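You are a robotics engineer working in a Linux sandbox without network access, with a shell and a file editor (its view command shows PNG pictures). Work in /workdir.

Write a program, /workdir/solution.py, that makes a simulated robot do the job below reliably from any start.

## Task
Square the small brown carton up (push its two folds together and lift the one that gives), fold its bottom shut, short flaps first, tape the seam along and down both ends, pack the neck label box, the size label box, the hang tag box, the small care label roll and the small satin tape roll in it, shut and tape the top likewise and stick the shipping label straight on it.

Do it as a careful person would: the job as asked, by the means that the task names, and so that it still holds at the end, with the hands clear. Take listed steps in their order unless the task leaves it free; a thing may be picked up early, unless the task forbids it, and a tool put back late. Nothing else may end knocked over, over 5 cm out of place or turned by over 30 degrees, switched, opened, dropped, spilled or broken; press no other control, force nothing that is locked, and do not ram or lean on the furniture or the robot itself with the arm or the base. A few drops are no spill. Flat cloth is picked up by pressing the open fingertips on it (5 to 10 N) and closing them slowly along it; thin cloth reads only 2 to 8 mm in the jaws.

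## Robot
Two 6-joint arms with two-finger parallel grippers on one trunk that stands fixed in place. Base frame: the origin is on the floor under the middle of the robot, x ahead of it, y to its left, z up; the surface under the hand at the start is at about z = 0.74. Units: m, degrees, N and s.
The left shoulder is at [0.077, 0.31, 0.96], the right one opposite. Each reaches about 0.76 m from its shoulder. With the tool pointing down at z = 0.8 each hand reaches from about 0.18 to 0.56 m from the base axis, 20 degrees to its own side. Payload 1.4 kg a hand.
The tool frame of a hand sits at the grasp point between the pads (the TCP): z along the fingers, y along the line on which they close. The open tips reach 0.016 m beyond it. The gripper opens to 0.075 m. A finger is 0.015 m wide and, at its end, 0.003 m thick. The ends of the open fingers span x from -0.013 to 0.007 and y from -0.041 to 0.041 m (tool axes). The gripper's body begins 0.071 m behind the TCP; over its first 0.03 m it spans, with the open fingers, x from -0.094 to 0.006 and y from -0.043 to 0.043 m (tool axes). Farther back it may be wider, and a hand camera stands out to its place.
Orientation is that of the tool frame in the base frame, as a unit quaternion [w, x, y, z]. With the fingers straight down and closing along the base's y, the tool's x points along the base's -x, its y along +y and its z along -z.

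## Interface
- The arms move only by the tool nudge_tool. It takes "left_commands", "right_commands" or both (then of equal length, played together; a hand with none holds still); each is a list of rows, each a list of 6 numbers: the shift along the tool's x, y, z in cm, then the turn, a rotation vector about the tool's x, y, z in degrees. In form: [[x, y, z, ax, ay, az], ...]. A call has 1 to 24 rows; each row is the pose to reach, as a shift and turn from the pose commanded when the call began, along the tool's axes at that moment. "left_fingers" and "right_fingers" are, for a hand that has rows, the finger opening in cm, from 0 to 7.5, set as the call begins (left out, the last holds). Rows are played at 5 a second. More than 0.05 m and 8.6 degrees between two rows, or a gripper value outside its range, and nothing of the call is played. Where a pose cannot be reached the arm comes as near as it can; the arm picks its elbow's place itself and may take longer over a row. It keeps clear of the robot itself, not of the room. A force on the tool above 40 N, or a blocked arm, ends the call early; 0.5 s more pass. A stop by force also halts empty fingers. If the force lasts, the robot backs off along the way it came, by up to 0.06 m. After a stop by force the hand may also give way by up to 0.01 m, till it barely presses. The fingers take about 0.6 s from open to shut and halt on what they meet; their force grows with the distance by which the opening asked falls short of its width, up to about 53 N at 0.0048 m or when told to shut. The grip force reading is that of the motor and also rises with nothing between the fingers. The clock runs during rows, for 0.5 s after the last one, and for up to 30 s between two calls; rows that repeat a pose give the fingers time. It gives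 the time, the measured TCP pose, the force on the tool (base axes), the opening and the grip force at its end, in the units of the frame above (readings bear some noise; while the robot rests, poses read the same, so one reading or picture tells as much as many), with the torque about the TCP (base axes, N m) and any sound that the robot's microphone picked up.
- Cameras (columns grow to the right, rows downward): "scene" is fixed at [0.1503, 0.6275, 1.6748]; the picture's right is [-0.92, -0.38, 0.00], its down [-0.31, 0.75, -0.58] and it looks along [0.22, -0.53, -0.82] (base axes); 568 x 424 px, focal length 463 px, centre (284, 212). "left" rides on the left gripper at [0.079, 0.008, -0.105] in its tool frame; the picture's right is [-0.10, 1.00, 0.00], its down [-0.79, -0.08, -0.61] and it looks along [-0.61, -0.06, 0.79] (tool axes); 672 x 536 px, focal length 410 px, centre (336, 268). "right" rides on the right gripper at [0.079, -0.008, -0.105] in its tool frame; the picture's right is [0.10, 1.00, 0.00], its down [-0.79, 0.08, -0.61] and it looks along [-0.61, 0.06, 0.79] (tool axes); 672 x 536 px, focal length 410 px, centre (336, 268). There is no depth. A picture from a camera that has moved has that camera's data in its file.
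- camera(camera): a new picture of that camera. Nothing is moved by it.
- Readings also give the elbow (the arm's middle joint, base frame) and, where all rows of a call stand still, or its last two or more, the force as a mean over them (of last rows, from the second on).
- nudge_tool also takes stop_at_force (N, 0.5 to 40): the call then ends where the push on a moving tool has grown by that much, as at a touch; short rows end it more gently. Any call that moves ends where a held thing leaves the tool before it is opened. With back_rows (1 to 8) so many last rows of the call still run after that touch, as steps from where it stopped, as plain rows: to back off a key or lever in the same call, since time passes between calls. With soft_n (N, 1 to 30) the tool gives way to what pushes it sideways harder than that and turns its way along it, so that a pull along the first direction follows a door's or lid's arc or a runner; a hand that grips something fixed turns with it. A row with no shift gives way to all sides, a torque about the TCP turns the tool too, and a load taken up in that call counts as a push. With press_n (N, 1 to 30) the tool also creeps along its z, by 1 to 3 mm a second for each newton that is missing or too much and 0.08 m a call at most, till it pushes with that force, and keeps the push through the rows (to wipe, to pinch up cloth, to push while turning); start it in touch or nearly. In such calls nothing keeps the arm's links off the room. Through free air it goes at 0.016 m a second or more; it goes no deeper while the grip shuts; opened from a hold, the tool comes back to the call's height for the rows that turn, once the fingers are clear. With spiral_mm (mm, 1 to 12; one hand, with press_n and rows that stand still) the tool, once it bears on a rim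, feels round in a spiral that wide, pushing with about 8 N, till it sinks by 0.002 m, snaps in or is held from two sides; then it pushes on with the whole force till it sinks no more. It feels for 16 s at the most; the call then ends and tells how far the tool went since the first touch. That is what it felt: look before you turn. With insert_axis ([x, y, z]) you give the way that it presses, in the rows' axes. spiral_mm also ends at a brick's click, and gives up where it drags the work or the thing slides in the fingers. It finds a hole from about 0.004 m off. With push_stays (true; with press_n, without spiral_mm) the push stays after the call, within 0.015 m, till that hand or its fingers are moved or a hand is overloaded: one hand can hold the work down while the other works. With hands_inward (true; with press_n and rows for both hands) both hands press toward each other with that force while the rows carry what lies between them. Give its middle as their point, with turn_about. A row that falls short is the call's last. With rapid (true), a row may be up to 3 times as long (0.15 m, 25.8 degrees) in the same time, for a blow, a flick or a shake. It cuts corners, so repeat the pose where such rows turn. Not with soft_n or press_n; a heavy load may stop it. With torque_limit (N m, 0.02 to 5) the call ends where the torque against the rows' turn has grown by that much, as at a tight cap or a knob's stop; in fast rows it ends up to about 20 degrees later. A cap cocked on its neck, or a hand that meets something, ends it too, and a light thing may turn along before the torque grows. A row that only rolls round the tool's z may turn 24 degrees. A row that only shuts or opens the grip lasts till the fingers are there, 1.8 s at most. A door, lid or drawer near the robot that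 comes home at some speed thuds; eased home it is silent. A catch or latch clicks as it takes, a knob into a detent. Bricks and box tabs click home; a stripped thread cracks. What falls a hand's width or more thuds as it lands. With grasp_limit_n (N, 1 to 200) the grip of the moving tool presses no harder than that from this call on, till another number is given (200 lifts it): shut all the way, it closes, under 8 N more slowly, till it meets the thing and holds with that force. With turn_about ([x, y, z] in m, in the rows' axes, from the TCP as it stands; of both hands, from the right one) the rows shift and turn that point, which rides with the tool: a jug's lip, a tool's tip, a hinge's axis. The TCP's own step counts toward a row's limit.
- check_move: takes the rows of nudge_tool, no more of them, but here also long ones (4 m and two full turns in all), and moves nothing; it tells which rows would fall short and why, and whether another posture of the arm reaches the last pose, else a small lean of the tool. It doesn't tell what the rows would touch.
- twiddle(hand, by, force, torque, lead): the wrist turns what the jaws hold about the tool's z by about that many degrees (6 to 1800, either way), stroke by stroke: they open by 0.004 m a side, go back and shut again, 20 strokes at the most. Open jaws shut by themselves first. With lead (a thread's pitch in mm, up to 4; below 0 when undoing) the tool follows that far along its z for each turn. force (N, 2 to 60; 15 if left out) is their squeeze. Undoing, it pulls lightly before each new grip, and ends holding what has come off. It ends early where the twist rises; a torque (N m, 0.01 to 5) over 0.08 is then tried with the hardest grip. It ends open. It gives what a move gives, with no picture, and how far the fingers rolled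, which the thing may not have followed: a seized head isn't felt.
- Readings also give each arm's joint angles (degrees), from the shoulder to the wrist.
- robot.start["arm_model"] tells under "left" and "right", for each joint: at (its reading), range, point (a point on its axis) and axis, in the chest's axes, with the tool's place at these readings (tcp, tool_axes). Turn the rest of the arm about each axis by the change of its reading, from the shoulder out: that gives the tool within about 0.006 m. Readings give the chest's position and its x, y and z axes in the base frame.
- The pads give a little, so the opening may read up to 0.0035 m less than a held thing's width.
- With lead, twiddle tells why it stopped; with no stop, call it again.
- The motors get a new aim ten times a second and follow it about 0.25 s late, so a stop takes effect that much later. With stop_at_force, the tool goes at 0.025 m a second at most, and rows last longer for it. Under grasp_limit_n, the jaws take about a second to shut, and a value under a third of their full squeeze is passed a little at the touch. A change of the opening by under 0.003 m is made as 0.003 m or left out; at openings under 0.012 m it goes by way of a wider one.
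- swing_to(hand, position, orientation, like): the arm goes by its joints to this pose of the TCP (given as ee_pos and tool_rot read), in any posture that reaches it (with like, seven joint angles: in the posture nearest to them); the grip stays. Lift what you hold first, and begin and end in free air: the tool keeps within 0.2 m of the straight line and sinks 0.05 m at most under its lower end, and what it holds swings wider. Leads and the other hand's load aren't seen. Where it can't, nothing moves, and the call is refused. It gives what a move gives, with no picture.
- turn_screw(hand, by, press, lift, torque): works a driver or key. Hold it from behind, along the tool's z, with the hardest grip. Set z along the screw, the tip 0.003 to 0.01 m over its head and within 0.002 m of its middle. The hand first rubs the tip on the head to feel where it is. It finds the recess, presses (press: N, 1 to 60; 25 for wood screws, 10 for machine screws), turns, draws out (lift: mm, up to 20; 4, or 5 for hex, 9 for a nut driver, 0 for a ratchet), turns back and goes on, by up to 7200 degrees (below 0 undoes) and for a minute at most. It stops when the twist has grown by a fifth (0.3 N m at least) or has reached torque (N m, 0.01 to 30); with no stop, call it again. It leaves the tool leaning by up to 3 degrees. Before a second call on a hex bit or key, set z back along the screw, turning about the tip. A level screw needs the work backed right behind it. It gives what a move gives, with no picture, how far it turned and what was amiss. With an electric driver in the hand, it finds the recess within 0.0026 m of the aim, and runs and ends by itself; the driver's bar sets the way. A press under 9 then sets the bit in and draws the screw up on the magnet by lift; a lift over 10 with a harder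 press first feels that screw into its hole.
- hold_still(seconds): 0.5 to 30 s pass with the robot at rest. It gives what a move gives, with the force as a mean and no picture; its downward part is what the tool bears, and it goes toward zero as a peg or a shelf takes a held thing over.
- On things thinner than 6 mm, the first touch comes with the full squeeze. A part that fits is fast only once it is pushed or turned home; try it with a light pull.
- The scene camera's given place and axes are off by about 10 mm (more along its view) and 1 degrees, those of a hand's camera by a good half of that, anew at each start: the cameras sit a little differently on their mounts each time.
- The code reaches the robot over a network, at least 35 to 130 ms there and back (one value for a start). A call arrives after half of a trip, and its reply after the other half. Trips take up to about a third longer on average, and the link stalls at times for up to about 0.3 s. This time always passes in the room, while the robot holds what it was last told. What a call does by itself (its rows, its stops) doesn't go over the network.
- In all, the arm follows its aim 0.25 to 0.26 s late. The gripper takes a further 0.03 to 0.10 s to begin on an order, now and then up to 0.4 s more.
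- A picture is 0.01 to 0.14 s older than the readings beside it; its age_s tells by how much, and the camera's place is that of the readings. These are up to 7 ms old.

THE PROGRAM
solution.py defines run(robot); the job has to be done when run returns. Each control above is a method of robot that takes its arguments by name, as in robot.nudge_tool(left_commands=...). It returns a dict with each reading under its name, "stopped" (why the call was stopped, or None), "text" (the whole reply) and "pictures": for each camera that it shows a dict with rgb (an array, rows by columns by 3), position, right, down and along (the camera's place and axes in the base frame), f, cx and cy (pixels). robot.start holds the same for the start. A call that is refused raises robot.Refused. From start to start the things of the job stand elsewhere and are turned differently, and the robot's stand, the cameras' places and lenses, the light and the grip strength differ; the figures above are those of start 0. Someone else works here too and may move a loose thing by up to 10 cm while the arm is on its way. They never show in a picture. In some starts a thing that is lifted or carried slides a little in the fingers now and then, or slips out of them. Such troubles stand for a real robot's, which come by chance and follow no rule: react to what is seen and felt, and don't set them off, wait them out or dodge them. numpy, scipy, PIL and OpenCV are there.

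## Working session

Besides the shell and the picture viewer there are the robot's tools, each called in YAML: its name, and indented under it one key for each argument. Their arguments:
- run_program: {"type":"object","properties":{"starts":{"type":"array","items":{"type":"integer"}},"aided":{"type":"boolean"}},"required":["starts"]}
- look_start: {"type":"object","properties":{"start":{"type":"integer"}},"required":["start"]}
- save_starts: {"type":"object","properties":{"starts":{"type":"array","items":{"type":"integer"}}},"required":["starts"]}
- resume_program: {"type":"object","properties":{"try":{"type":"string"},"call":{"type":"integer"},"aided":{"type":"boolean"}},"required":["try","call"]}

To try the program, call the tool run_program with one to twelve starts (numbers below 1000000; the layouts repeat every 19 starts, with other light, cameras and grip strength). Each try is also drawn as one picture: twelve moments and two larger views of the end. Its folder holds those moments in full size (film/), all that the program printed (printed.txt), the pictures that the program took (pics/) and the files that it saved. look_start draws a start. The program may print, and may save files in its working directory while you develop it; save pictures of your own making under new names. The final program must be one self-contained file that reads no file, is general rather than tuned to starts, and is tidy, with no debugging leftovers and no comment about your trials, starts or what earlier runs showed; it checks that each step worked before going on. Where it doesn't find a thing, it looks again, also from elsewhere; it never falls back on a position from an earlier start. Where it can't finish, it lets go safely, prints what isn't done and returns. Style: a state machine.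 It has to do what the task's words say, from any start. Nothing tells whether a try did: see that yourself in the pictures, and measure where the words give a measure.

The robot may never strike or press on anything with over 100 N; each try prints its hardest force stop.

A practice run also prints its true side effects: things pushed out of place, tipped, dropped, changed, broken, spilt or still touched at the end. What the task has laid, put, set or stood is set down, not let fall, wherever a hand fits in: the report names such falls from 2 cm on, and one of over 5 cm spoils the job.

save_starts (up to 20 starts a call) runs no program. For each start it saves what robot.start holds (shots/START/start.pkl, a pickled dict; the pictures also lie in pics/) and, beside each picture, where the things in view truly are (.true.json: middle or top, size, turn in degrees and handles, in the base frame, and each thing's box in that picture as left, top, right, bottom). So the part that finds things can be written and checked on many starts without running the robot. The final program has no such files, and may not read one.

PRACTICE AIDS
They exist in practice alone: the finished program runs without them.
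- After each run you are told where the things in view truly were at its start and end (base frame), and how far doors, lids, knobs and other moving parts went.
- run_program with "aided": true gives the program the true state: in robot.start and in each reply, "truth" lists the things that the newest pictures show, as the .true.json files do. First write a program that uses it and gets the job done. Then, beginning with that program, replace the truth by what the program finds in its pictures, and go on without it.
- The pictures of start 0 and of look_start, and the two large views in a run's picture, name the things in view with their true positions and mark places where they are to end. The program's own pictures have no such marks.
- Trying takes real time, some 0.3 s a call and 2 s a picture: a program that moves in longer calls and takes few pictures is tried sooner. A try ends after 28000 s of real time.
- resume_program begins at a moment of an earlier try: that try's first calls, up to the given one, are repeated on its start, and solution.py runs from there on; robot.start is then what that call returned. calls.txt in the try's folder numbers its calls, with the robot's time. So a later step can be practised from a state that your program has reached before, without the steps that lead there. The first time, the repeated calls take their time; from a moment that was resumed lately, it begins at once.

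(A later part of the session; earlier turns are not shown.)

```bash
cd /workdir; cat src/a_geometry.py src/b_arm.py src/c_planning.py
```

```text
"""Erects, tapes, packs and labels a small carton with two light arms.

The program is a state machine (class Job). Every state looks at the work with a hand camera, acts, and
checks the outcome before it names the next state. Lengths are metres, angles degrees, forces newtons.
All places are in a world frame in which the table top is level at TABLE; both arms are calibrated
into that frame at the start, against the flat carton.
"""
import collections
import contextlib
import enum
import functools
import itertools
import math
from dataclasses import dataclass, replace

import cv2
import numpy as np
from scipy.optimize import least_squares, minimize
from scipy.spatial import KDTree
from scipy.spatial.transform import Rotation

TABLE = 0.74
EX, EY, EZ = np.eye(3)
ZERO = np.zeros(3)
rad, deg = np.radians, np.degrees


class Setback(Exception):
    """A step could not be done or did not work."""


# ---------------------------------------------------------------------------------------------- geometry

def vec(*values):
    return np.array(values, float)


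def unit(v):
    return np.asarray(v, float) / np.linalg.norm(v, axis=-1, keepdims=True)


def sin(angle):
    return np.sin(rad(angle))


def cos(angle):
    return np.cos(rad(angle))


def azimuth(v):
    return deg(math.atan2(v[1], v[0]))


def wrap(angle, period=360):
    return (angle + period / 2) % period - period / 2


def turned(rotvec):
    """Rotation matrices of rotation vectors given in degrees."""
    return Rotation.from_rotvec(rad(rotvec)).as_matrix()


def rot(axis, angle):
    return turned(unit(axis) * angle)


def rot_z(angle):
    c, s = cos(angle), sin(angle)
    return np.array([[c, -s, 0], [s, c, 0], [0, 0, 1]])


def rotvec(R):
    return deg(Rotation.from_matrix(R).as_rotvec())


def axes(z, x):
    """The rotation whose z axis is z and whose x axis lies toward x."""
    z = unit(z)
    x = unit(x - np.dot(x, z) * z)
    return np.column_stack([x, np.cross(z, x), z])


def pose(R, p):
    T = np.eye(4)
    T[:3, :3], T[:3, 3] = R, p
    return T


def inverse(T):
    return pose(T[:3, :3].T, -T[:3, :3].T @ T[:3, 3])


def apply(T, points):
    return np.asarray(points) @ T[:3, :3].T + T[:3, 3]


def shifted(T, d):
    return pose(T[:3, :3], T[:3, 3] + d)


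def raised(T, height):
    return shifted(T, EZ * height)


def apart(A, B):
    """Distance and angle between two poses."""
    return np.linalg.norm(A[:3, 3] - B[:3, 3]), np.linalg.norm(rotvec(A[:3, :3].T @ B[:3, :3]))


def blend(A, B, t):
    return pose(A[:3, :3] @ turned(t * rotvec(A[:3, :3].T @ B[:3, :3])), A[:3, 3] + t * (B[:3, 3] - A[:3, 3]))


def line(A, B, step=0.02, turn=6.5):
    distance, angle = apart(A, B)
    return [blend(A, B, t) for t in steps(0, 1, 1 / max(distance / step, angle / turn, 1))]


def steps(start, end, step):
    """Evenly spaced values after start, up to end, at most one step apart in each component."""
    count = max(1, math.ceil(np.max(np.abs(np.subtract(end, start)) / step) - 1e-9))
    return list(np.linspace(start, end, count + 1)[1:])


def down(yaw=0.0, pitch=0.0, lean=0.0):
    """A tool that points down; pitch swings its tips ahead along yaw, lean swings them to the left."""
    return rot_z(yaw) @ rot(EY, -pitch) @ rot(EX, lean) @ np.diag([-1.0, 1, -1])


FINGERTIP = vec(0.001, 0, 0.017)


def tip_at(R, point):
    """The tool pose that has the ends of the fingers at a point."""
    return pose(R, point - R @ FINGERTIP)


SIGNS = np.array(list(itertools.product((-1, 1), repeat=3)))
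SPHERE = unit([way for way in itertools.product((-1, 0, 1), repeat=3) if any(way)])


def corners(box):
    """A box is a pose and three half sizes."""
    return apply(box[0], SIGNS * box[1])


def lattice(boxes, spacing=0.025):
    """Points all through some boxes."""
    return np.vstack([apply(T, list(itertools.product(*(np.linspace(-h, h, 1 + math.ceil(2 * h / spacing))
                                                        for h in half)))) for T, half in boxes])


def block(low, high, T=np.eye(4)):
    low, high = vec(*low), vec(*high)
    return T @ pose(np.eye(3), (low + high) / 2), (high - low) / 2


def cylinder(x, y, radius, low, high, sides=24):
    angles = np.arange(sides) * 360 / sides
    ring = np.column_stack([x + radius * cos(angles), y + radius * sin(angles)])
    return np.vstack([np.column_stack([ring, np.full(sides, z)]) for z in (low, high)])


# -------------------------------------------------------------------------------------------------- arms

JOINT_LOW = vec(-148, -88, 2, -88, 2, -118)
JOINT_HIGH = vec(173, 118, 175, 88, 178, 118)
STIFFNESS = vec(80, 80, 80, 10, 10, 10)
SHOULDER_OUT, UPPER_ARM, FOREARM, WRIST_LINK, HAND_LENGTH, HAND_OFFSET = 0.02, 0.264, 0.2522, 0.0726, 0.16774, 0.04397
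ELBOW_BEND = 13.77
LEAST_BEND = 18  # with a straighter elbow the joints' friction reads as a great force on the tool
OPEN = 0.075
LEAN_ANGLES = np.repeat((1, 2, 3, 4.5, 6, 8, 10, 12), len(SPHERE))
LEANS = turned(np.tile(SPHERE, (8, 1)) * LEAN_ANGLES[:, None])


@dataclass
class Motion:
    """What one arm does in a call: joint rows, the wrench it exerts in each, and a finger opening."""
    arm: 'Arm'
    rows: list
    push: object = None
    grip: float = None


class Arm:
    """Kinematics, calibration and command state of one arm.

    The joints are soft springs with dry friction, so each command leads its aim by the friction and by
    the deflection that the wanted push and the load will cause.
    """

    def __init__(self, name):
        self.name = name
        self.side = 1 if name == 'left' else -1
        self.root = vec(0.06, 0.3 * self.side, 0.96)
        self.offset, self.base, self.mount, self.calibrated = np.zeros(6), np.eye(4), np.eye(4), False
        self.lens, self.focal = np.eye(4), 1.0
        self.q, self.width = np.zeros(6), OPEN
        self.command, self.aim, self.heading, self.push = np.eye(4), np.zeros(6), np.zeros(6), np.zeros(6)
        self.load = None
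        self.held = None

    def chain(self, Q):
        """Uncalibrated tool axes, tool point, joint points and link directions for many postures."""
        q = np.atleast_2d(Q)
        out = np.stack([cos(q[:, 0]), -self.side * sin(q[:, 0]), 0 * q[:, 0]], 1)
        across = np.stack([-out[:, 1], out[:, 0], out[:, 2]], 1)

        def tilted(angle):
            return out * sin(angle)[:, None] + EZ * cos(angle)[:, None]

        pitch = q[:, 1:4].sum(1)
        shoulder = self.root + SHOULDER_OUT * out
        elbow = shoulder + UPPER_ARM * tilted(q[:, 1])
        knuckle = elbow + FOREARM * tilted(q[:, 1] + q[:, 2] - ELBOW_BEND)
        ahead, below = tilted(pitch), tilted(pitch + 90)
        wrist = knuckle + WRIST_LINK * ahead
        swing, roll = self.side * (q[:, 4:5] - 90), -self.side * q[:, 5:6]
        z = ahead * cos(swing) + across * sin(swing)
        x = below * cos(roll) + np.cross(z, below) * sin(roll)
        R = np.stack([x, np.cross(z, x), z], 2)
        return R, wrist + HAND_LENGTH * z + HAND_OFFSET * x, (shoulder, elbow, knuckle, wrist), (across, below)

    def nominal(self, q):
        R, p = self.chain(q)[:2]
        return pose(R[0], p[0])

    def tool(self, q):
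        return self.base @ self.nominal(q + self.offset)

    @property
    def goal(self):
        return self.tool(self.aim)

    @property
    def actual(self):
        return self.tool(self.q)

    @property
    def lag(self):
        """How far the fingertips are from where they are meant to be."""
        return apply(self.actual, FINGERTIP) - apply(self.goal, FINGERTIP)

    @property
    def rest(self):
        return pose(down(0, 20), (0.3, 0.42 * self.side, 1.0))

    def bearing(self, point):
        return azimuth(point[:2] - self.root[:2])

    def solve(self, R, p):
        """Joint angles for many tool poses, and the room left to the nearest joint limit."""
        R, p = self.base[:3, :3].T @ R, apply(inverse(self.base), p)
        wrist = p - HAND_LENGTH * R[..., 2] - HAND_OFFSET * R[..., 0] - self.root
        x, z = np.broadcast_to(R[..., 0], wrist.shape), np.broadcast_to(R[..., 2], wrist.shape)
        yaw = np.arctan2(wrist[..., 1], wrist[..., 0])
        c, s = np.cos(yaw), np.sin(yaw)
        swing = np.arcsin(np.clip(z[..., 1] * c - z[..., 0] * s, -1, 1))
        pitch = np.arctan2(z[..., 0] * c + z[..., 1] * s, z[..., 2]) % (2 * math.pi)
        far = np.hypot(wrist[..., 0], wrist[..., 1]) - SHOULDER_OUT - WRIST_LINK * np.sin(pitch)
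        high = wrist[..., 2] - WRIST_LINK * np.cos(pitch)
        fold = (far ** 2 + high ** 2 - UPPER_ARM ** 2 - FOREARM ** 2) / (2 * UPPER_ARM * FOREARM)
        bend = np.arccos(np.clip(fold, -1, 1))
        lift = np.arctan2(far, high) - np.arctan2(FOREARM * np.sin(bend), UPPER_ARM + FOREARM * np.cos(bend))
        below = np.stack([c * np.cos(pitch), s * np.cos(pitch), -np.sin(pitch)], -1)
        roll = np.arctan2((x * np.cross(z, below)).sum(-1), (x * below).sum(-1))
        elbow = bend + rad(ELBOW_BEND)
        q = deg(np.stack([-self.side * yaw, lift, elbow, pitch - lift - elbow, math.pi / 2 + self.side * swing,
                          -self.side * roll], -1)) - self.offset
        return q, np.minimum(np.minimum(q - JOINT_LOW, JOINT_HIGH - q).min(-1), deg(bend) - LEAST_BEND)

    def postures(self, poses):
        T = np.reshape(poses, (-1, 4, 4))
        return self.solve(T[:, :3, :3], T[:, :3, 3])

    def room(self, poses):
        return self.postures(poses)[1].min()

    def joints(self, poses):
        """Joint angles for poses; one just out of reach is leant about its fingertips as little as will do."""
        T = np.reshape(poses, (-1, 4, 4))
        Q, room = self.postures(T)
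        for k in np.flatnonzero(room < 2):
            R = LEANS @ T[k, :3, :3]
            options, rooms = self.solve(R, apply(T[k], FINGERTIP) - R @ FINGERTIP)
            best = np.argmax(np.minimum(rooms, 2.5) - LEAN_ANGLES / 20 + rooms / 1000)
            if rooms[best] < -2:
                raise Setback(f'the {self.name} hand cannot reach a pose')
            Q[k] = options[best]
        return Q

    def lead(self, q, heading, push):
        """The joint angles to command so that the arm comes to rest at q while it exerts the push."""
        R, p, points, (across, below) = self.chain(q + self.offset)
        (shoulder, elbow, knuckle, wrist), z = (point[0] for point in points), R[0, :, 2]
        pivots = np.array([self.root, shoulder, elbow, knuckle, wrist, wrist])
        spins = np.array([-self.side * EZ, *[across[0]] * 3, -self.side * below[0], -self.side * z])
        force, moment = push[:3], push[3:]
        if self.load is not None:
            weight = EZ * 9.81 * self.load[0]
            force, moment = force + weight, moment + np.cross(R[0] @ self.load[1], weight)
        torque = (spins * (np.cross(p[0] - pivots, force) + moment)).sum(1)
        masses = vec(1.47, 0.98, 0.47, 0.4, 0.6) * 9.81
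        centres = np.array([(shoulder + elbow) / 2, (elbow + knuckle) / 2, (knuckle + wrist) / 2,
                            wrist + 0.03 * z, wrist + 0.09 * z])
        out = np.cross(across[0], EZ)
        on_shoulder = abs(masses @ (centres - shoulder) @ out)
        on_knuckle = abs(masses[2:] @ (centres[2:] - knuckle) @ out)
        friction = vec(0.48, 0.38 + 0.11 * on_shoulder, 1.02, 0.72 + 0.26 * on_knuckle, 0.92, 0.76)
        return np.clip(q + friction * heading + deg(torque / STIFFNESS), JOINT_LOW + 0.2, JOINT_HIGH - 0.2)

    def along(self, poses, push=None, grip=None):
        """A row for each pose. A single push is reached by the last row; a list gives one for each row."""
        return Motion(self, list(self.joints(poses)), push, grip)

    def to(self, *poses, step=0.015, push=None, grip=None):
        ends = [self.goal, *poses]
        return self.along([T for A, B in zip(ends, ends[1:]) for T in line(A, B, step)], push, grip)

    def stay(self, rows=3, push=None, grip=None):
        return Motion(self, [self.aim] * rows, push, grip)

    def balls(self, Q, width=None, held=None):
        """Centres and radii of balls that cover the arm, its hand and what it holds, for many postures."""
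        R, p, (shoulder, elbow, knuckle, wrist), (across, below) = self.chain(np.atleast_2d(Q) + self.offset)
        hand = hand_balls(round(self.width if width is None else width, 3))
        hand = np.vstack([hand, *(extra for extra in (self.held, held) if extra is not None)])
        motor = knuckle - 0.06 * below
        links = [(wrist - below * t, 0.032) for t in (0.045, 0.075)]
        links += [(motor + across * t, 0.036) for t in (-0.015, 0.015)]
        links += [(elbow + (motor - elbow) * t, 0.036) for t in np.linspace(0, 0.85, 6)]
        links += [(shoulder + (elbow - shoulder) * t, 0.042) for t in (0.45, 0.65, 0.85)]
        centres = np.concatenate([np.einsum('nij,kj->nki', R, hand[:, :3]) + p[:, None],
                                  np.stack([centre for centre, _ in links], 1)], 1)
        return apply(self.base, centres), np.r_[hand[:, 3], [radius for _, radius in links]]


@functools.lru_cache(None)
def hand_balls(width):
    """Balls (x, y, z, radius) over the gripper in the tool frame."""
    finger = ((1.5, 1.5, 13, 4.5), (0, 2.5, 5, 6), (-1, 3.5, -5, 7), (-13, 3.5, -5, 7), (-3, 6, -20, 9),
              (-24, 6, -20, 9), (-6, 10, -36, 12), (-36, 10, -36, 12), (-8, 14, -53, 14), (-36, 14, -53, 14),
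              (-62, 14, -55, 14), (-84, 14, -58, 13))
    balls = [(x, side * (width * 500 + y), z, r) for x, y, z, r in finger for side in (1, -1)]
    balls += [(x, y, -77, 15) for x in (-83, -58, -32, -7) for y in (-32, -11, 11, 32)]
    balls += [(-44, 0, z, 31) for z in (-112, -135, -158, -180)]
    balls += [(x, 0, -125, 11) for x in (0, 20, 40, 60)] + [(83, 0, -122, 21)]
    return np.array(balls) / 1000


# ---------------------------------------------------------------------------------------- moving in free air

TRUNK = [block((-0.167, -0.45, 0.79), (0.167, 0.45, 0.86)), block((-0.07, -0.025, 0.85), (-0.02, 0.025, 1.55)),
         *(block((0.015, y - 0.045, 0.85), (0.105, y + 0.045, 0.98)) for y in (0.3, -0.3))]
FIXTURES = [block((-0.2, -0.9, 0.64), (1.1, 0.9, TABLE)), *TRUNK]
JOINT_REACH = rad(vec(0.45, 0.45, 0.35, 0.25, 0.22, 0.1))


def box_gaps(centres, radii, boxes):
    """The gap between the balls of each posture and each box."""
    gaps = []
    for T, half in boxes:
        d = np.abs((centres - T[:3, 3]) @ T[:3, :3]) - half
        gaps.append((np.linalg.norm(np.maximum(d, 0), axis=-1) + np.minimum(d.max(-1), 0) - radii).min(-1))
    return np.stack(gaps, -1)


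def ball_gaps(centres, radii, others, other_radii):
    """The gap between two sets of balls, posture by posture."""
    squares = ((centres ** 2).sum(-1)[..., None] + (others ** 2).sum(-1)[..., None, :]
               - 2 * centres @ np.swapaxes(others, -1, -2))
    return (np.sqrt(np.maximum(squares, 0)) - radii[:, None] - other_radii).min((-1, -2))


@dataclass
class Reach:
    """Some poses that an arm must take in a step, and the gap that it should then keep to things."""
    arm: Arm
    poses: list
    width: float = 0.0
    held: object = None
    gap: float = 0.015

    def balls(self):
        return self.arm.balls(self.arm.postures(self.poses)[0], self.width, self.held)

    def clearance(self, boxes):
        return box_gaps(*self.balls(), TRUNK + boxes).min() / self.gap

    def ease(self, boxes):
        """1 if the arm has room to spare in its joints and to the boxes, below 0 if it cannot take the poses."""
        room = self.arm.room(self.poses) / 6
        return room if room < 0 else min(1.0, room, self.clearance(boxes))

    def points(self):
        centres, radii = self.balls()
        return (centres[:, :, None] + radii[:, None, None] * SPHERE).reshape(-1, 3)


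def easiest(options, merit, cost=lambda option: 0.0):
    """The option whose merit, which is 1 at most, exceeds its cost by most; and that merit."""
    best, record = None, -np.inf
    for option in sorted(options, key=cost):
        if 1 - cost(option) <= record:
            break
        value = merit(option) - cost(option)
        if value > record:
            best, record = option, value
    return best, record + cost(best)


def finely(way, step=0.012):
    out = [way[0]]
    for a, b in zip(way, way[1:]):
        out += steps(a, b, np.abs(b - a).max() * step / (np.linalg.norm((b - a) * JOINT_REACH) + 1e-9) + 1e-9)
    return np.array(out)


class Planner:
    """Finds a way in joint space that keeps off the boxes and the other arm, by two random trees."""

    def __init__(self, arm, start, end, width, boxes, other):
        self.arm, self.start, self.end, self.width, self.boxes, self.other = arm, start, end, width, boxes, other
        self.end_gaps, self.end_centres = self.gaps(np.array([start, end]))
        self.random = np.random.default_rng(1)

    def gaps(self, Q):
        centres, radii = self.arm.balls(Q, self.width)
        return np.c_[box_gaps(centres, radii, self.boxes), ball_gaps(centres, radii, *self.other)], centres

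    def free(self, a, b):
        """The full margin is asked for only as the way gets clear of its two ends."""
        gaps, centres = self.gaps(finely([a, b]))
        away = np.linalg.norm(centres[:, None] - self.end_centres, axis=3).max(2)
        return np.all(gaps >= np.minimum(0.025, (self.end_gaps - 0.003 + 0.2 * away[:, :, None]).min(1)))

    def grow(self, tree, q, limit):
        nodes, parents = tree
        i = int(np.argmin(np.linalg.norm((np.array(nodes) - q) * JOINT_REACH, axis=1)))
        for _ in range(limit):
            length = np.linalg.norm((q - nodes[i]) * JOINT_REACH)
            new = q if length < 0.06 else nodes[i] + (q - nodes[i]) * 0.06 / length
            if not self.free(nodes[i], new):
                return False
            nodes.append(new)
            parents.append(i)
            i = len(nodes) - 1
            if new is q:
                break
        return True

    def way(self):
        if self.free(self.start, self.end):
            return [self.start, self.end]
        spread = vec(35, 45, 45, 50, 45, 60)
        low = np.maximum(JOINT_LOW + vec(3, 3, 26, 3, 3, 3), np.minimum(self.start, self.end) - spread)
        high = np.minimum(JOINT_HIGH - 3, np.maximum(self.start, self.end) + spread)
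        trees = [([self.start], [-1]), ([self.end], [-1])]
        for k in range(2000):
            one, other = trees[k % 2], trees[1 - k % 2]
            if self.grow(one, self.random.uniform(low, high), 2) and self.grow(other, one[0][-1], 99):
                return self.shortened(self.branch(trees[0])[::-1] + self.branch(trees[1])[1:])
        return None

    @staticmethod
    def branch(tree):
        i, out = len(tree[0]) - 1, []
        while i >= 0:
            out.append(tree[0][i])
            i = tree[1][i]
        return out

    def shortened(self, way):
        for _ in range(40):
            i, j = sorted(self.random.uniform(0, len(way) - 1, 2))
            if int(i) < int(j):
                a, b = (way[int(t)] + (way[int(t) + 1] - way[int(t)]) * (t % 1) for t in (i, j))
                if self.free(a, b):
                    way = way[:int(i) + 1] + [a, b] + way[int(j) + 1:]
        return way


def paced(arm, way, speed):
    """Joint rows along a way, as far apart as a row allows and slower at the end."""
    Q = finely(way, 0.004)
    R, p = arm.chain(Q)[:2]
    turns = deg(np.arccos(np.clip((np.einsum('nij,nij->n', R[1:], R[:-1]) - 1) / 2, -1, 1)))
    strides = np.max([np.linalg.norm(np.diff(p, axis=0), axis=1) / 0.042, turns / 7.6,
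                      np.abs(np.diff(Q, axis=0)).max(1) / 9], 0)
    t = np.r_[0, np.cumsum(strides + 1e-9)] / speed
    count = math.ceil(t[-1] + 0.6)
    times = np.minimum(np.arange(1, count + 1) / (count - 0.6), 1) * t[-1]
    return list(np.column_stack([np.interp(times, t, Q[:, j]) for j in range(6)]))


def padded(rows, count):
    return list(rows) + [rows[-1]] * (count - len(rows))
```

```bash
cd /workdir; cat src/d_rig.py src/e_models.py
```

```text
# --------------------------------------------------------------------------------------------- the robot

class Rig:
    """Both arms and their cameras behind one interface."""

    def __init__(self, robot):
        self.robot = robot
        self.arms = self.left, self.right = Arm('left'), Arm('right')
        self.sounds = []
        self.read(robot.start)
        for arm in self.arms:
            picture = robot.start['pictures'][arm.name]
            arm.command, arm.aim = arm.nominal(arm.q), arm.q
            arm.lens, arm.focal = inverse(arm.command) @ camera_pose(picture), picture['f']

    def other(self, arm):
        return self.right if arm is self.left else self.left

    def read(self, reply):
        for arm in self.arms:
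            arm.q = np.delete(np.array(reply[arm.name + '_joint angles'], float), 2)
            arm.width = reply[arm.name + '_grip_width']
        for text in reply.get('text', '').split('\n'):
            if text.startswith('heard:'):
                self.sounds += text[6:].replace(',', ' ').split()

    def call(self, control, **arguments):
        try:
            reply = getattr(self.robot, control)(**arguments)
        except self.robot.Refused as refusal:
            raise Setback(f'the robot refused a move ({refusal})') from None
        if control != 'camera':
            self.read(reply)
        return reply

    def synchronise(self, arm, rise=0.0):
        """Rows count from the commanded pose, which cannot be read; an absolute move makes it known."""
        arm.push = np.zeros(6)
        target = raised(arm.nominal(arm.q), rise)
        x, y, z, w = Rotation.from_matrix(target[:3, :3]).as_quat()
        try:
            self.call('swing_to', hand=arm.name, position=target[:3, 3].tolist(),
                      orientation=[float(v) for v in (w, x, y, z)])
        except Setback:
            target = arm.nominal(arm.q)
        arm.command, arm.aim, arm.heading = target, arm.q, np.zeros(6)

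    def wait(self, seconds):
        self.call('hold_still', seconds=seconds)

    def play(self, *motions, **options):
        """Plays the motions together; the shorter ones hold their last row."""
        count = max(len(motion.rows) for motion in motions)
        tracks = [self.track(motion, count) for motion in motions]
        rows = []
        for k in range(count):
            pairs = [(track[k], track[k + 1]) for track in tracks]
            size = max(np.max(np.divide(apart(a[0], b[0]), (0.049, 8.5))) for a, b in pairs)
            rows += [[(blend(a[0], b[0], t), *b[1:]) for a, b in pairs] for t in steps(0, 1, 1 / max(size, 1))]
        grips = {m.arm.name + '_fingers': 100.0 * m.grip for m in motions if m.grip is not None}
        for first in range(0, len(rows), 24):
            part, commands = rows[first:first + 24], {}
            for i, motion in enumerate(motions):
                moves = [inverse(motion.arm.command) @ row[i][0] for row in part]
                commands[motion.arm.name + '_commands'] = [
                    np.r_[100 * T[:3, 3], rotvec(T[:3, :3])].tolist() for T in moves]
            reply = self.call('nudge_tool', **commands, **(grips if first == 0 else {}), **options)
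            for motion, state in zip(motions, part[-1]):
                motion.arm.command, motion.arm.aim, motion.arm.heading, motion.arm.push = state
            if reply['stopped'] or 'out of reach' in reply['text']:
                for arm in self.arms:
                    self.synchronise(arm)
                raise Setback(f"a move was stopped ({reply['stopped'] or 'out of reach'})")

    @staticmethod
    def track(motion, count):
        """Command, aim, heading and push of an arm before the motion and after each of its rows."""
        arm = motion.arm
        if isinstance(motion.push, list):
            pushes = [np.r_[push, ZERO][:6] for push in padded(motion.push, count)]
        else:
            last = arm.push if motion.push is None else np.r_[motion.push, ZERO][:6]
            pushes = np.linspace(arm.push, last, count + 1)[1:]
        track = [(arm.command, arm.aim, arm.heading, arm.push)]
        for q, push in zip(padded(motion.rows, count), pushes):
            heading = np.clip(track[-1][2] + (q - track[-1][1]) / 0.08, -1, 1)
            track.append((arm.nominal(arm.lead(q, heading, push)), q, heading, push))
        return track

    def travel(self, goals, boxes, grip=None, speed=1.0, rest=0):
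        """Takes one or both arms through free air to tool poses or postures."""
        goals = {arm: goal if np.ndim(goal) == 1 else arm.joints(goal)[0] for arm, goal in goals.items()}
        widths = {arm: max(arm.width, grip or 0) if arm in goals else arm.width for arm in self.arms}
        for order in itertools.permutations(goals):
            rows = self.ways(order, goals, widths, FIXTURES + boxes, speed)
            if rows:
                self.play(*(Motion(arm, padded(Q, len(Q) + rest), [ZERO], grip) for arm, Q in rows.items()))
                return
        raise Setback('no free way was found')

    def ways(self, order, goals, widths, boxes, speed):
        """Plans the arms one after the other, then starts the second as early as is safe."""
        now, rows = {arm: arm.aim for arm in self.arms}, {}
        for arm in order:
            other = self.other(arm)
            centres, radii = other.balls(now[other], widths[other])
            if other in goals and not rows and ball_gaps(*arm.balls(goals[arm], widths[arm]), centres, radii) < 0.02:
                return None
            way = Planner(arm, now[arm], goals[arm], widths[arm], boxes, (centres[0], radii)).way()
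            if way is None:
                return None
            rows[arm], now[arm] = paced(arm, way, speed), goals[arm]
        if len(order) == 1:
            return rows
        first, second = order
        for delay in range(0, len(rows[first]) + 3, 2):
            late = [second.aim] * delay + rows[second]
            count = max(len(rows[first]), len(late))
            both = {first: padded(rows[first], count), second: padded(late, count)}
            gaps = ball_gaps(*first.balls(both[first], widths[first]), *second.balls(both[second], widths[second]))
            if gaps.min() >= min(0.04, gaps[0] - 0.003, gaps[-1] - 0.003):
                break
        return both

    def photograph(self, arm):
        """A picture is older than its readings, so it counts only once the arm has come to rest."""
        for _ in range(4):
            picture = self.call('camera', camera=arm.name)['pictures'][arm.name]
            view = View(picture, arm, self.other(arm))
            if np.all(np.less(apart(view.lens, arm.lens), (0.002, 0.35))):
                break
            self.wait(0.5)
        return view


# ------------------------------------------------------------------------------------ the things of the job

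class Colour(enum.IntFlag):
    FLOOR, TABLE, CARD, TAPE, RED, PINK, GREEN, YELLOW, BLUE, WHITE, DARK = (1 << k for k in range(11))


@dataclass(frozen=True)
class Thing:
    """Something on the table: solids are its shape, marks the part of that in its colour, boxes what arms avoid."""
    x: float
    y: float
    yaw: float
    other_colours, period = Colour.WHITE, 180

    @property
    def frame(self):
        return pose(rot_z(self.yaw), (self.x, self.y, TABLE))

    @property
    def place(self):
        return vec(self.x, self.y, self.yaw)

    def placed(self, place):
        return replace(self, x=float(place[0]), y=float(place[1]), yaw=float(place[2]))

    def at(self, *point):
        return apply(self.frame, vec(*point))

    def over(self, *point):
        """A point in level axes that start on the table under the thing."""
        return vec(self.x, self.y, TABLE) + rot_z(self.yaw) @ point

    def toward(self, direction):
        return rot_z(self.yaw) @ direction

    def solids(self):
        return [corners(box) for box in self.boxes()]

    def marks(self):
        return self.solids()

    def points(self):
        return np.vstack(self.marks())


LENGTH, WIDTH, CARD, FLAP = 0.22, 0.15, 0.0035, 0.0765
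LONG_HINGE, SHORT_HINGE, LID = 0.0505, 0.0465, 0.0523
FLAPS = {'near': -EX, 'right': -EY, 'far': EX, 'left': EY}


@dataclass(frozen=True)
class Carton(Thing):
    """A tube of four walls with a flap at either end of each.

    Its frame sits in the middle of the tube: y along the seam to the left, z toward the end that is being
    worked on. The stance is 'lying' (on a long wall, whose middle is x and y), 'inverted' (on its open top
    flaps) or 'upright'. wall is the angle at the corners of the tube; a flap is at 90 when it is shut.
    """
    stance: str = 'lying'
    wall: float = 2.0
    near: float = 0.0
    right: float = 0.0
    far: float = 0.0
    left: float = 0.0
    name, colour, other_colours = 'carton', Colour.CARD | Colour.TAPE, Colour.DARK

    @property
    def across(self):
        return vec(sin(self.wall), -cos(self.wall), 0) * WIDTH

    def frame(self):
        if self.stance == 'lying':
            R = rot_z(self.yaw) @ np.column_stack([EZ, EY, -EX])
            return pose(R, vec(self.x, self.y, TABLE + CARD) + R @ self.across / 2)
        height = LID if self.stance == 'upright' else LONG_HINGE + FLAP
        return pose(rot_z(self.yaw), (self.x, self.y, TABLE + height))

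    def shut(self):
        return replace(self, **dict.fromkeys(FLAPS, 90.0))

    def opened(self):
        return replace(self, **dict.fromkeys(FLAPS, 0.0))

    def panels(self):
        """Middles, axes and half sizes of the four walls, the four upper and the four lower flaps."""
        along = np.array([-EY, unit(self.across), EY, -unit(self.across)])
        out = np.cross(along, EZ)
        middle = np.array([-self.across, -EY * LENGTH, self.across, EY * LENGTH]) / 2
        half, hinge = vec(LENGTH, WIDTH, LENGTH, WIDTH) / 2, vec(LONG_HINGE, SHORT_HINGE, LONG_HINGE, SHORT_HINGE)
        ones = np.ones(4)
        parts = [(middle + out * CARD / 2, np.tile(EZ, (4, 1)), out, half, hinge)]
        lower = 90.0 * ones if self.stance == 'upright' else 0 * ones
        for up, angles in ((EZ, vec(self.near, self.right, self.far, self.left)), (-EZ, lower)):
            c, s = cos(angles)[:, None], sin(angles)[:, None]
            way, face = up * c - out * s, out * c + up * s
            parts.append((middle + out * CARD / 2 + np.outer(hinge, up) + way * FLAP / 2, way, face,
                          half - 0.00275, ones * FLAP / 2))
        centres, ways, faces, lengths, heights = (np.concatenate(column) for column in zip(*parts))
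        R = self.frame[:3, :3] @ np.stack([np.cross(ways, faces), ways, faces], 2)
        return apply(self.frame, centres), R, np.column_stack([lengths, heights, np.full(12, CARD / 2)])

    def solids(self):
        centres, R, halves = self.panels()
        return list(centres[:, None] + (SIGNS * halves[:, None]) @ R.transpose(0, 2, 1))

    def boxes(self):
        return [(pose(R, centre), half) for centre, R, half in zip(*self.panels())]


@dataclass(frozen=True)
class Good(Thing):
    """A box or a roll to be packed; base is the height of its underside."""
    name: str = ''
    size: tuple = ()
    colour: Colour = Colour.WHITE
    round: bool = False
    base: float = TABLE

    @property
    def frame(self):
        return pose(rot_z(self.yaw), (self.x, self.y, self.base))

    def boxes(self):
        length, width, height = self.size
        return [block((-length / 2, -width / 2, 0), (length / 2, width / 2, height), self.frame)]

    def solids(self):
        if self.round:
            return [apply(self.frame, cylinder(0, 0, self.size[0] / 2, 0, self.size[2]))]
        return super().solids()

    def balls(self, tool):
        """Balls that cover it, in the frame of a tool that holds it."""
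        points = apply(inverse(tool), lattice([(T, half - 0.012) for T, half in self.boxes()], 0.04))
        return np.c_[points, np.full(len(points), 0.014)]


class PrintedRoll(Good):
    """A roll whose own colour is too like the table's; it is known by the mouth of its card core."""

    def marks(self):
        return [apply(self.frame, cylinder(0, 0, 0.0222, self.size[2], self.size[2]))]


GOODS = (Good(0, 0, 0, 'neck label box', (0.09, 0.05, 0.034), Colour.GREEN),
         Good(0, 0, 0, 'size label box', (0.075, 0.045, 0.03), Colour.YELLOW),
         Good(0, 0, 0, 'hang tag box', (0.095, 0.052, 0.036), Colour.BLUE),
         PrintedRoll(0, 0, 0, 'care label roll', (0.055, 0.055, 0.032), Colour.CARD, True),
         Good(0, 0, 0, 'satin tape roll', (0.055, 0.055, 0.032), Colour.PINK, True))


@dataclass(frozen=True)
class Gun(Thing):
    """The tape gun, lying on its side; its frame is in its middle, with x from the handle to the roller."""
    name, colour, other_colours, period = 'tape gun', Colour.RED | Colour.PINK, Colour.TAPE | Colour.CARD, 360

    @property
    def frame(self):
        return pose(rot_z(self.yaw), (self.x, self.y, TABLE + 0.029))

    def marks(self):
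        return [corners(block((-0.151, -0.03, -0.012), (-0.023, -0.008, 0.012), self.frame)),
                apply(self.frame, cylinder(0.038, 0.008, 0.037, 0.025, 0.025))]

    def boxes(self):
        return [block(low, high, self.frame) for low, high in (
            ((-0.154, -0.03, -0.029), (-0.01, -0.008, 0.018)), ((-0.017, -0.047, -0.029), (0.093, 0.063, 0.029)),
            ((0.06, -0.063, -0.029), (0.154, 0.0, 0.027)))]


@dataclass(frozen=True)
class Label(Thing):
    """The shipping label; x runs from the end that overhangs the feeder to the end that lies on it."""
    z: float = TABLE + 0.075
    name, colour = 'shipping label', Colour.WHITE

    @property
    def frame(self):
        return pose(rot_z(self.yaw), (self.x, self.y, self.z))

    def boxes(self):
        return [block((-0.0513, -0.033, 0), (0.0513, 0.033, 0), self.frame)]


@dataclass(frozen=True)
class Feeder(Thing):
    """What the label lies on; it has the label's place."""
    name, colour = 'label feeder', Colour.DARK

    def boxes(self):
        return [block((-0.027, -0.06, 0), (0.093, 0.06, 0.075), self.frame)]


@dataclass(frozen=True)
class Board(Thing):
    """The instruction board, which leans back along x from the middle of its foot."""
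    name, colour, other_colours, period = 'board', Colour.WHITE, ~Colour.WHITE, 360

    def marks(self):
        return [corners(self.slab(0.003))]

    def boxes(self):
        return [self.slab(0.15)]

    def slab(self, thickness):
        return block((0, -0.213, 0), (thickness, 0.213, 0.341), self.frame @ pose(rot(EY, 29.7), ZERO))


class Scene(dict):
    """The things on the table by name, as they were last seen or left."""

    def note(self, thing):
        self[thing.name] = thing
        return thing

    def others(self, *things):
        return [other for other in self.values() if all(other.name != thing.name for thing in things)]

    def boxes(self, *without):
        return [box for other in self.others(*without) for box in other.boxes()]
```

```bash
cd /workdir; cat src/f_vision.py src/g_fitting.py
```

```text
# ------------------------------------------------------------------------------------------------ pictures

COLUMNS, ROWS, BODY_ROW = 672, 536, 390
FINGER = np.array([(x, y, z) for z, back, thick in ((17, -3, 3), (-20, -37, 12), (-50, -90, 28), (-66, -96, 28))
                   for x in (back, 6) for y in (0, thick)]) / 1000


def classify(rgb):
    """Colour flags for each pixel, from its tint and brightness against those of the blue table."""
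    red, green, blue = np.log(cv2.GaussianBlur(rgb, (0, 0), 1.0).astype(np.float32) + 8).transpose(2, 0, 1)
    warm, leafy, light = red - blue + 0.3, green - (red + blue) / 2, (red + green + blue) / 3 - 4.9
    table = (np.abs(warm + 0.09) < 0.21) & (np.abs(leafy) < 0.1) & (light > -0.5)
    if table.mean() > 0.04:
        warm, leafy, light = (a - np.clip(np.median(a[table]), -most, most)
                              for a, most in ((warm, 0.05), (leafy, 0.03), (light, 0.3)))
    grey, yellow = np.abs(leafy) < 0.08, (warm > 0.7) & (leafy > 0.3 * warm - 0.13)
    masks = {Colour.FLOOR: (leafy > 0.11) & (warm > leafy - 0.3) & (warm < 0.45),
             Colour.TABLE: grey & (warm > -0.28) & (warm < 0.19) & (light > -0.62),
             Colour.CARD: (warm > 0.44) & (warm < 0.92) & (leafy > -0.08) & (leafy < 0.16),
             Colour.TAPE: (warm >= 0.92) & (leafy > -0.2) & ~yellow,
             Colour.RED: (warm > 0.8) & (leafy <= -0.2),
             Colour.PINK: (warm > 0.15) & (warm <= 0.8) & (leafy < -0.14),
             Colour.GREEN: (leafy > 0.3) & (warm < leafy - 0.3),
             Colour.YELLOW: yellow & (leafy > 0.16),
             Colour.BLUE: (warm < -0.36) & (leafy < -0.04),
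             Colour.WHITE: grey & (warm >= 0.19) & (warm <= 0.44) & (light > -0.2),
             Colour.DARK: grey & (warm > -0.2) & (warm <= 0.44) & (light <= -0.62)}
    return sum(mask * np.uint16(colour) for colour, mask in masks.items())


def disc(radius):
    return cv2.getStructuringElement(cv2.MORPH_ELLIPSE, (2 * radius + 1,) * 2)


def camera_pose(picture):
    return pose(axes(vec(*picture['along']), vec(*picture['right'])), picture['position'])


def project(camera, focal, points):
    """Pixels of points; the camera may be a stack of poses."""
    local = (points - camera[..., None, :3, 3]) @ camera[..., :3, :3]
    return local[..., :2] / np.maximum(local[..., 2:], 0.02) * focal + (COLUMNS / 2, ROWS / 2)


def silhouette(outlines, scale=1.0):
    """The mask that the hulls of some sets of pixels cover."""
    mask = np.zeros((round(ROWS * scale), round(COLUMNS * scale)), np.uint8)
    for pixels in outlines:
        points = np.clip((pixels + 0.5) * scale - 0.5, -4000, 4000) * 16
        cv2.fillConvexPoly(mask, cv2.convexHull(points.astype(np.int32)), 1, shift=4)
    return mask


def lookup(image, pixels):
    """The image at the given pixels, and zero outside it."""
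    columns, rows = np.rint(pixels[..., 0]).astype(int), np.rint(pixels[..., 1]).astype(int)
    inside = (columns >= 0) & (columns < COLUMNS) & (rows >= 0) & (rows < ROWS)
    return image[rows * inside, columns * inside] * inside


def hand_mask(arm, width):
    """The pixels that the hand's own fingers and body may cover."""
    fingers = [project(arm.lens @ arm.mount, arm.focal, (FINGER + EY * width / 2) * (1, side, 1)) for side in (1, -1)]
    mask = cv2.dilate(silhouette(fingers), disc(10 if arm.calibrated else 22))
    mask[BODY_ROW:] = 1
    return mask


class View:
    """A picture from a hand camera, with the postures of both arms when it was taken."""

    def __init__(self, picture, arm, other):
        self.arm, self.q, self.width = arm, arm.q, arm.width
        self.other = other.balls(other.q)
        self.rgb, self.focal = np.ascontiguousarray(picture['rgb']), picture['f']
        self.lens = inverse(arm.nominal(arm.q)) @ camera_pose(picture)
        self.flags = classify(self.rgb)
        self.place()

    def place(self):
        """Sets the camera's pose by the arm's calibration, and which pixels are clear of both arms."""
        self.camera = self.arm.tool(self.q) @ self.lens @ self.arm.mount
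        centres, radii = self.other[0][0], self.other[1]
        ahead = unit(centres - self.camera[:3, 3]) @ self.camera[:3, 2] > 0.45
        balls = centres[ahead, None] + (radii[ahead, None, None] + 0.01) * SPHERE
        self.clear = (hand_mask(self.arm, self.width) | silhouette(self.pixels(balls))) == 0

    def pixels(self, points):
        return project(self.camera, self.focal, points)

    def ground(self, pixels, height):
        """Where the rays through pixels meet a level plane."""
        pixels = np.asarray(pixels, float)
        rays = np.concatenate([(pixels - (COLUMNS / 2, ROWS / 2)) / self.focal, np.ones_like(pixels[..., :1])], -1)
        rays = rays @ self.camera[:3, :3].T
        return self.camera[:3, 3] + rays * (height - self.camera[2, 3]) / np.minimum(rays[..., 2:], -0.05)

    def has(self, colour):
        return ((self.flags & int(colour)) > 0) & self.clear

    def cover(self, solids, margin=0):
        mask = silhouette([self.pixels(solid) for solid in solids])
        return (cv2.dilate(mask, disc(margin)) if margin else mask) > 0

    def shows(self, points):
        return lookup(self.clear, self.pixels(points)).mean()

    def colours(self, points):
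        """The colours of those of the points that it shows."""
        pixels = self.pixels(points)
        columns, rows = np.rint(pixels[lookup(self.clear, pixels)]).astype(int).T
        return cv2.blur(self.rgb, (3, 3))[rows, columns] + 8.0

    def blobs(self, mask, height):
        """The middle of each patch of a mask, as if it lay at that height, and its size in pixels."""
        mask = cv2.morphologyEx(mask.astype(np.uint8), cv2.MORPH_OPEN, disc(1))
        _, _, stats, middles = cv2.connectedComponentsWithStats(mask)
        for size, middle in zip(stats[1:, 4], middles[1:]):
            point = self.ground(middle, height)
            if size > 40 and -0.15 < point[0] < 1.0 and abs(point[1]) < 0.8:
                yield point, size


def viewpoints(arm, points, distances, elevations, boxes, other):
    """Many postures from which the arm's camera looks at the points, and the share of them that each shows."""
    others, other_radii = other
    random, count = np.random.default_rng(2), 15000
    target = (points.min(0) + points.max(0)) / 2
    bearing, elevation = random.uniform(0, 360, count), random.uniform(*elevations, count)
    sight = np.column_stack([cos(bearing) * cos(elevation), sin(bearing) * cos(elevation), -sin(elevation)])
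    side = unit(np.cross(sight, random.normal(size=(count, 3))))
    aimed = np.stack([side, np.cross(sight, side), sight], 2)
    cameras = np.tile(np.eye(4), (count, 1, 1))
    cameras[:, :3, :3] = aimed @ turned(np.outer(random.uniform(-23, -8, count), EX))
    cameras[:, :3, 3] = target - sight * random.uniform(*distances, count)[:, None]
    Q, room = arm.postures(cameras @ inverse(arm.lens @ arm.mount))
    usual = (room > 5) & (np.abs(Q[:, 0] - 15) < 60) & (Q[:, 1] > -30)
    Q, cameras = Q[usual][:500], cameras[usual][:500]
    centres, radii = arm.balls(Q, OPEN)
    free = (box_gaps(centres, radii, FIXTURES + boxes).min(1) > 0.03) & (ball_gaps(centres, radii, *other) > 0.04)
    Q, cameras = Q[free], cameras[free]
    shown = lookup(hand_mask(arm, OPEN) == 0, project(cameras, arm.focal, points))
    rays = points - cameras[:, None, :3, 3]
    for centre, radius in zip(others[0, ::3], other_radii[::3]):
        offsets = centre - cameras[:, None, :3, 3]
        t = np.clip((offsets * rays).sum(-1) / (rays ** 2).sum(-1), 0, 1)
        shown &= np.linalg.norm(offsets - t[..., None] * rays, axis=-1) > radius + 0.012
    return Q, cameras, shown.mean(1)


# -------------------------------------------------------------------------------- fitting models to pictures

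def filled(mask):
    """Each patch of a mask grown to its hull, so that print and labels on a thing count as part of it."""
    mask = cv2.morphologyEx(mask.astype(np.uint8), cv2.MORPH_OPEN, disc(1))
    for contour in cv2.findContours(cv2.dilate(mask, disc(2)), cv2.RETR_EXTERNAL, cv2.CHAIN_APPROX_SIMPLE)[0]:
        patch = cv2.drawContours(np.zeros_like(mask), [contour], 0, 1, -1) & mask
        cv2.fillConvexPoly(mask, cv2.convexHull(cv2.findNonZero(patch)), 1)
    return mask > 0


class Evidence:
    """What one picture says about a thing: 1 where it shows it, -1 where it does not, 0 where it cannot tell."""

    def __init__(self, view, thing, others=()):
        self.view = view
        unknown = ~view.clear | view.cover([solid for other in others for solid in other.solids()], 3)
        wanted = view.has(thing.colour) & ~unknown
        if not isinstance(thing, Label):
            unknown |= view.has(Colour.DARK)
        if not isinstance(thing, (Carton, Gun)):
            wanted = filled(wanted)
        self.score = np.where(wanted, 1, np.where(unknown, 0, -1)).astype(np.int8)
        self.coarse = cv2.resize(self.score.astype(np.float32), None, fx=0.5, fy=0.5, interpolation=cv2.INTER_AREA)

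    def amount(self, point, radius):
        """How many pixels show the colour near a point."""
        return (self.view.cover([point + radius * SPHERE]) & (self.score > 0)).sum()

    def overlap(self, solids):
        mask = silhouette([self.view.pixels(solid) for solid in solids], 0.5)
        return cv2.mean(self.coarse, mask)[0] * cv2.countNonZero(mask)

    def edges(self, solids, camera, reach):
        """Samples of the model's outline that the picture could show, and the nearest edge to each."""
        pixels = [project(camera, self.view.focal, solid) for solid in solids]
        flat, samples, first = np.vstack(pixels), [], 0
        for own in pixels:
            hull = cv2.convexHull(own.astype(np.float32), returnPoints=False).ravel() + first
            for i, j in zip(hull, np.roll(hull, -1)):
                count = int(min(math.dist(flat[i], flat[j]), 900) / 6 + 0.7)
                samples += [(i, j, (k + 0.5) / count) for k in range(count)]
            first += len(own)
        i, j, t = np.reshape(samples, (-1, 3)).T
        i, j, t = i.astype(int), j.astype(int), t[:, None]
        way = flat[j] - flat[i]
        at, normal = flat[i] + way * t, unit(way[:, ::-1] * (1, -1))
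        outer = lookup(silhouette(pixels), at[:, None] + normal[:, None] * vec(2, 4)[:, None]).max(1) == 0
        offsets = np.arange(-reach - 4, reach + 5)
        profile = lookup(self.score, at[:, None] + normal[:, None] * offsets[:, None]).astype(int)
        windows = np.lib.stride_tricks.sliding_window_view(profile, 9, axis=1)
        step = windows @ (0, 1, 1, 1, 0, -1, -1, -1, -1)
        best = np.argmax(np.where(step >= 5, step - 0.2 * np.abs(offsets[4:-4]), -99), axis=1)
        found = outer & (step.max(1) >= 5)
        testable = outer & (found | np.all(profile[:, reach:reach + 9:4] != 0, axis=1))
        near = at[found] + normal[found] * offsets[4:-4][best[found], None]
        return Edges(i[found], j[found], t[found], normal[found], self.sharpened(near, normal[found]), testable.sum())

    def sharpened(self, pixels, normals):
        """Moves each point along its normal to where the colour is halfway between inside and outside."""
        if not len(pixels):
            return pixels
        places = (pixels[:, None] + normals[:, None] * np.linspace(-3.5, 3.5, 15)[:, None]).astype(np.float32)
        colours = cv2.remap(self.view.rgb, places[..., 0], places[..., 1], cv2.INTER_LINEAR).astype(float)
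        colours -= 0.8 * colours.mean(2, keepdims=True)
        inside, outside = colours[:, :3].mean(1, keepdims=True), colours[:, -3:].mean(1, keepdims=True)
        share = ((colours - outside) * (inside - outside)).sum(2) / (((inside - outside) ** 2).sum(2) + 1)
        return pixels + normals * (np.clip(share, 0, 1).sum(1, keepdims=True) / 2 - 3.75)


@dataclass
class Edges:
    """Edge points of a picture, each tied to a place between two corners of the model."""
    first: np.ndarray
    second: np.ndarray
    share: np.ndarray
    normals: np.ndarray
    pixels: np.ndarray
    testable: int

    def misses(self, corner_pixels):
        a, b = corner_pixels[self.first], corner_pixels[self.second]
        return ((a + (b - a) * self.share - self.pixels) * self.normals).sum(1)


STAGES = ((18, 7.0), (9, 3.5), (5, 2.0), (3, 1.2))


def adjust(misses, x, scale):
    """Robust least squares for unknowns whose prior is zero with unit spread; also what the data tell of them."""
    for _ in range(3):
        r = misses(x)
        J = np.column_stack([(misses(x + 1e-3 * e) - r) / 1e-3 for e in np.eye(len(x))])
        weights = 1 / ((1 + (r / scale) ** 2) * scale) ** 2
        information = J.T @ (J * weights[:, None])
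        x = x - np.linalg.solve(information + np.eye(len(x)), J.T @ (weights * r) + x)
    return x, information


def varied(thing, spreads, x):
    return replace(thing, **{key: getattr(thing, key) + spread * float(v)
                             for (key, spread), v in zip(spreads.items(), x)})


def search(thing, evidence, spreads):
    """The nearby state of a thing that covers most of its colour and least else, and that cover."""
    def cost(x):
        solids = varied(thing, spreads, x).marks()
        return -sum(item.overlap(solids) for item in evidence) / size + 0.01 * x @ x

    size = 1 + sum(item.view.cover(thing.marks()).sum() for item in evidence) / 4
    count = len(spreads)
    simplex = np.vstack([np.zeros(count), np.eye(count)]) - 0.3
    result = minimize(cost, simplex[0], method='Nelder-Mead',
                      options={'initial_simplex': simplex, 'xatol': 0.04, 'fatol': 0.004, 'maxfev': 50 * count})
    return varied(thing, spreads, result.x), -result.fun * size


def refine(thing, evidence, spreads, start=None):
    """Fits a thing's outline to the edges; also the share of the outline that then lies on an edge."""
    def misses(x):
        points = varied(thing, spreads, x).points()
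        slips = 1.5 * x[len(spreads):].reshape(-1, 2)
        return np.concatenate([found.misses(item.view.pixels(points) + slip)
                               for item, found, slip in zip(evidence, edges, slips)])

    x = np.r_[[(getattr(start or thing, key) - getattr(thing, key)) / spread for key, spread in spreads.items()],
              np.zeros(2 * len(evidence))]
    for reach, scale in STAGES:
        solids = varied(thing, spreads, x).marks()
        edges = [item.edges(solids, item.view.camera, reach + 2) for item in evidence]
        x = adjust(misses, x, scale)[0]
    ranges = [math.dist(item.view.camera[:3, 3], thing.at(0, 0, 0)) for item in evidence]
    tolerance = np.repeat(np.maximum(2, 0.7 / np.array(ranges)), [len(found.first) for found in edges])
    matched = (np.abs(misses(x)) < tolerance).sum()
    return varied(thing, spreads, x), matched / (8 + sum(found.testable for found in edges))


def fit(thing, views, spreads, others=()):
    """The state of a thing as the views show it, and how well it then matches them (0 to 1)."""
    def matters(other, view):
        nearer = math.dist(other.at(0, 0, 0), view.camera[:3, 3]) < math.dist(thing.at(0, 0, 0), view.camera[:3, 3])
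        return nearer or (other.colour | other.other_colours) & thing.colour

    evidence = [Evidence(view, thing, [other for other in others if matters(other, view)]) for view in views]
    return refine(thing, evidence, spreads, search(thing, evidence, spreads)[0])


# --------------------------------------------------------------------------------------------- calibration

ARM_SPREADS = np.r_[1, 1, 1.5, 3.5, 3.5, 3.5, [0.01] * 3, [0.6] * 3, [0.006] * 3, [0.7] * 3]
SIGHTING_SPREADS = vec(0.03, 0.03, 0.03, 6, 6, 6)
SIGHTING_NOISE = vec(0.0006, 0.0006, 0.0006, 0.12, 0.12, 0.12)
TIP_CORNER = vec(0.005, 0.0025, 0.017)


def nudge(x):
    return pose(turned(x[3:6]), x[:3])


def sighting(view, carton, roughly):
    """The camera's pose in the frame of the flat carton, with the weights of its six errors, or None."""
    evidence = Evidence(view, carton)
    if roughly:
        carton = search(carton, [evidence], {'x': 0.04, 'y': 0.04, 'yaw': 6})[0]
    solids, points, x = carton.solids(), carton.points(), np.zeros(6)

    def misses(y):
        return edges.misses(project(view.camera @ nudge(y * SIGHTING_SPREADS), view.focal, points))

    for reach, scale in STAGES:
        edges = evidence.edges(solids, view.camera @ nudge(x * SIGHTING_SPREADS), reach)
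        x, information = adjust(misses, x, scale)
    if (np.abs(misses(x)) < 1.5).sum() < max(50, 0.65 * edges.testable):
        return None
    spread = np.linalg.inv(information + 1e-3 * np.eye(6)) * np.outer(SIGHTING_SPREADS, SIGHTING_SPREADS)
    weights = np.linalg.cholesky(np.linalg.inv(spread + np.diag(SIGHTING_NOISE ** 2))).T
    return view, inverse(carton.frame) @ view.camera @ nudge(x * SIGHTING_SPREADS), weights


def fingertip_pixels(arm, views):
    """Where the open fingertips are in the picture: they stay grey while table and carton pass behind."""
    tint = np.mean([np.abs(view.rgb[..., 0].astype(np.float32) - view.rgb[..., 2]) for view in views], 0)
    tint, found = cv2.GaussianBlur(tint, (0, 0), 1.0), []
    for side in (1, -1):
        corner = (TIP_CORNER + EY * views[0].width / 2) * (1, side, 1)
        column, row = project(arm.lens, arm.focal, corner[None])[0].astype(int)
        window = tint[row - 45:row + 70, column - 60:column + 60]
        grey = (window < (np.percentile(window, 3) + np.median(window)) / 2).astype(np.uint8)
        _, labels, stats, _ = cv2.connectedComponentsWithStats(cv2.morphologyEx(grey, cv2.MORPH_OPEN, disc(1)))
        if len(stats) > 1:
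            rows, columns = np.nonzero(labels == 1 + np.argmax(stats[1:, 4]))
            if rows.min() > 3:
                found.append((corner, vec(column - 60 + columns[rows < rows.min() + 3].mean(),
                                          row - 45 + rows.min() - 0.5)))
    return found


def calibrate(arms, views, carton):
    """Finds the arms' joint offsets, bases and camera mounts from their views of the flat carton."""
    spreads = {'x': 0.05, 'y': 0.05, 'yaw': 10}
    tips = {arm: fingertip_pixels(arm, [view for view in views if view.arm is arm]) for arm in arms}

    def adopt(x):
        for arm, values in zip(arms, x[3:].reshape(2, -1) * ARM_SPREADS):
            middle = pose(np.eye(3), (0.35, 0, 0.8))
            arm.offset, arm.mount = values[:6], nudge(values[12:])
            arm.base = middle @ nudge(values[6:12]) @ inverse(middle)
        return varied(carton, spreads, x)

    def errors(x):
        frame, out = adopt(x).frame, [x]
        for view, seen, weights in sightings:
            error = inverse(frame @ seen) @ view.arm.tool(view.q) @ view.lens @ view.arm.mount
            skew = deg(error[[2, 0, 1], [1, 2, 0]] - error[[1, 2, 0], [2, 0, 1]]) / 2
            out.append(weights @ np.r_[error[:3, 3], skew])
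        for arm in arms:
            out += [(project(arm.lens @ arm.mount, arm.focal, corner[None])[0] - pixel) / 2
                    for corner, pixel in tips[arm]]
        return np.concatenate(out)

    x = np.zeros(3 + 2 * len(ARM_SPREADS))
    for roughly in (True, False):
        now = adopt(x)
        sightings = [found for view in views if (found := sighting(view, now, roughly))]
        if min(sum(view.arm is arm for view, _, _ in sightings) for arm in arms) < 4:
            raise Setback('the flat carton was not seen well enough to calibrate the arms')
        x = least_squares(errors, x, loss='soft_l1', f_scale=3, max_nfev=12).x
        scatter = np.sqrt(np.mean(errors(x) ** 2))
        for view in views:
            view.arm.calibrated = True
            view.place()
    if scatter > 5:
        raise Setback('the views of the flat carton do not agree')
    return adopt(x)
```

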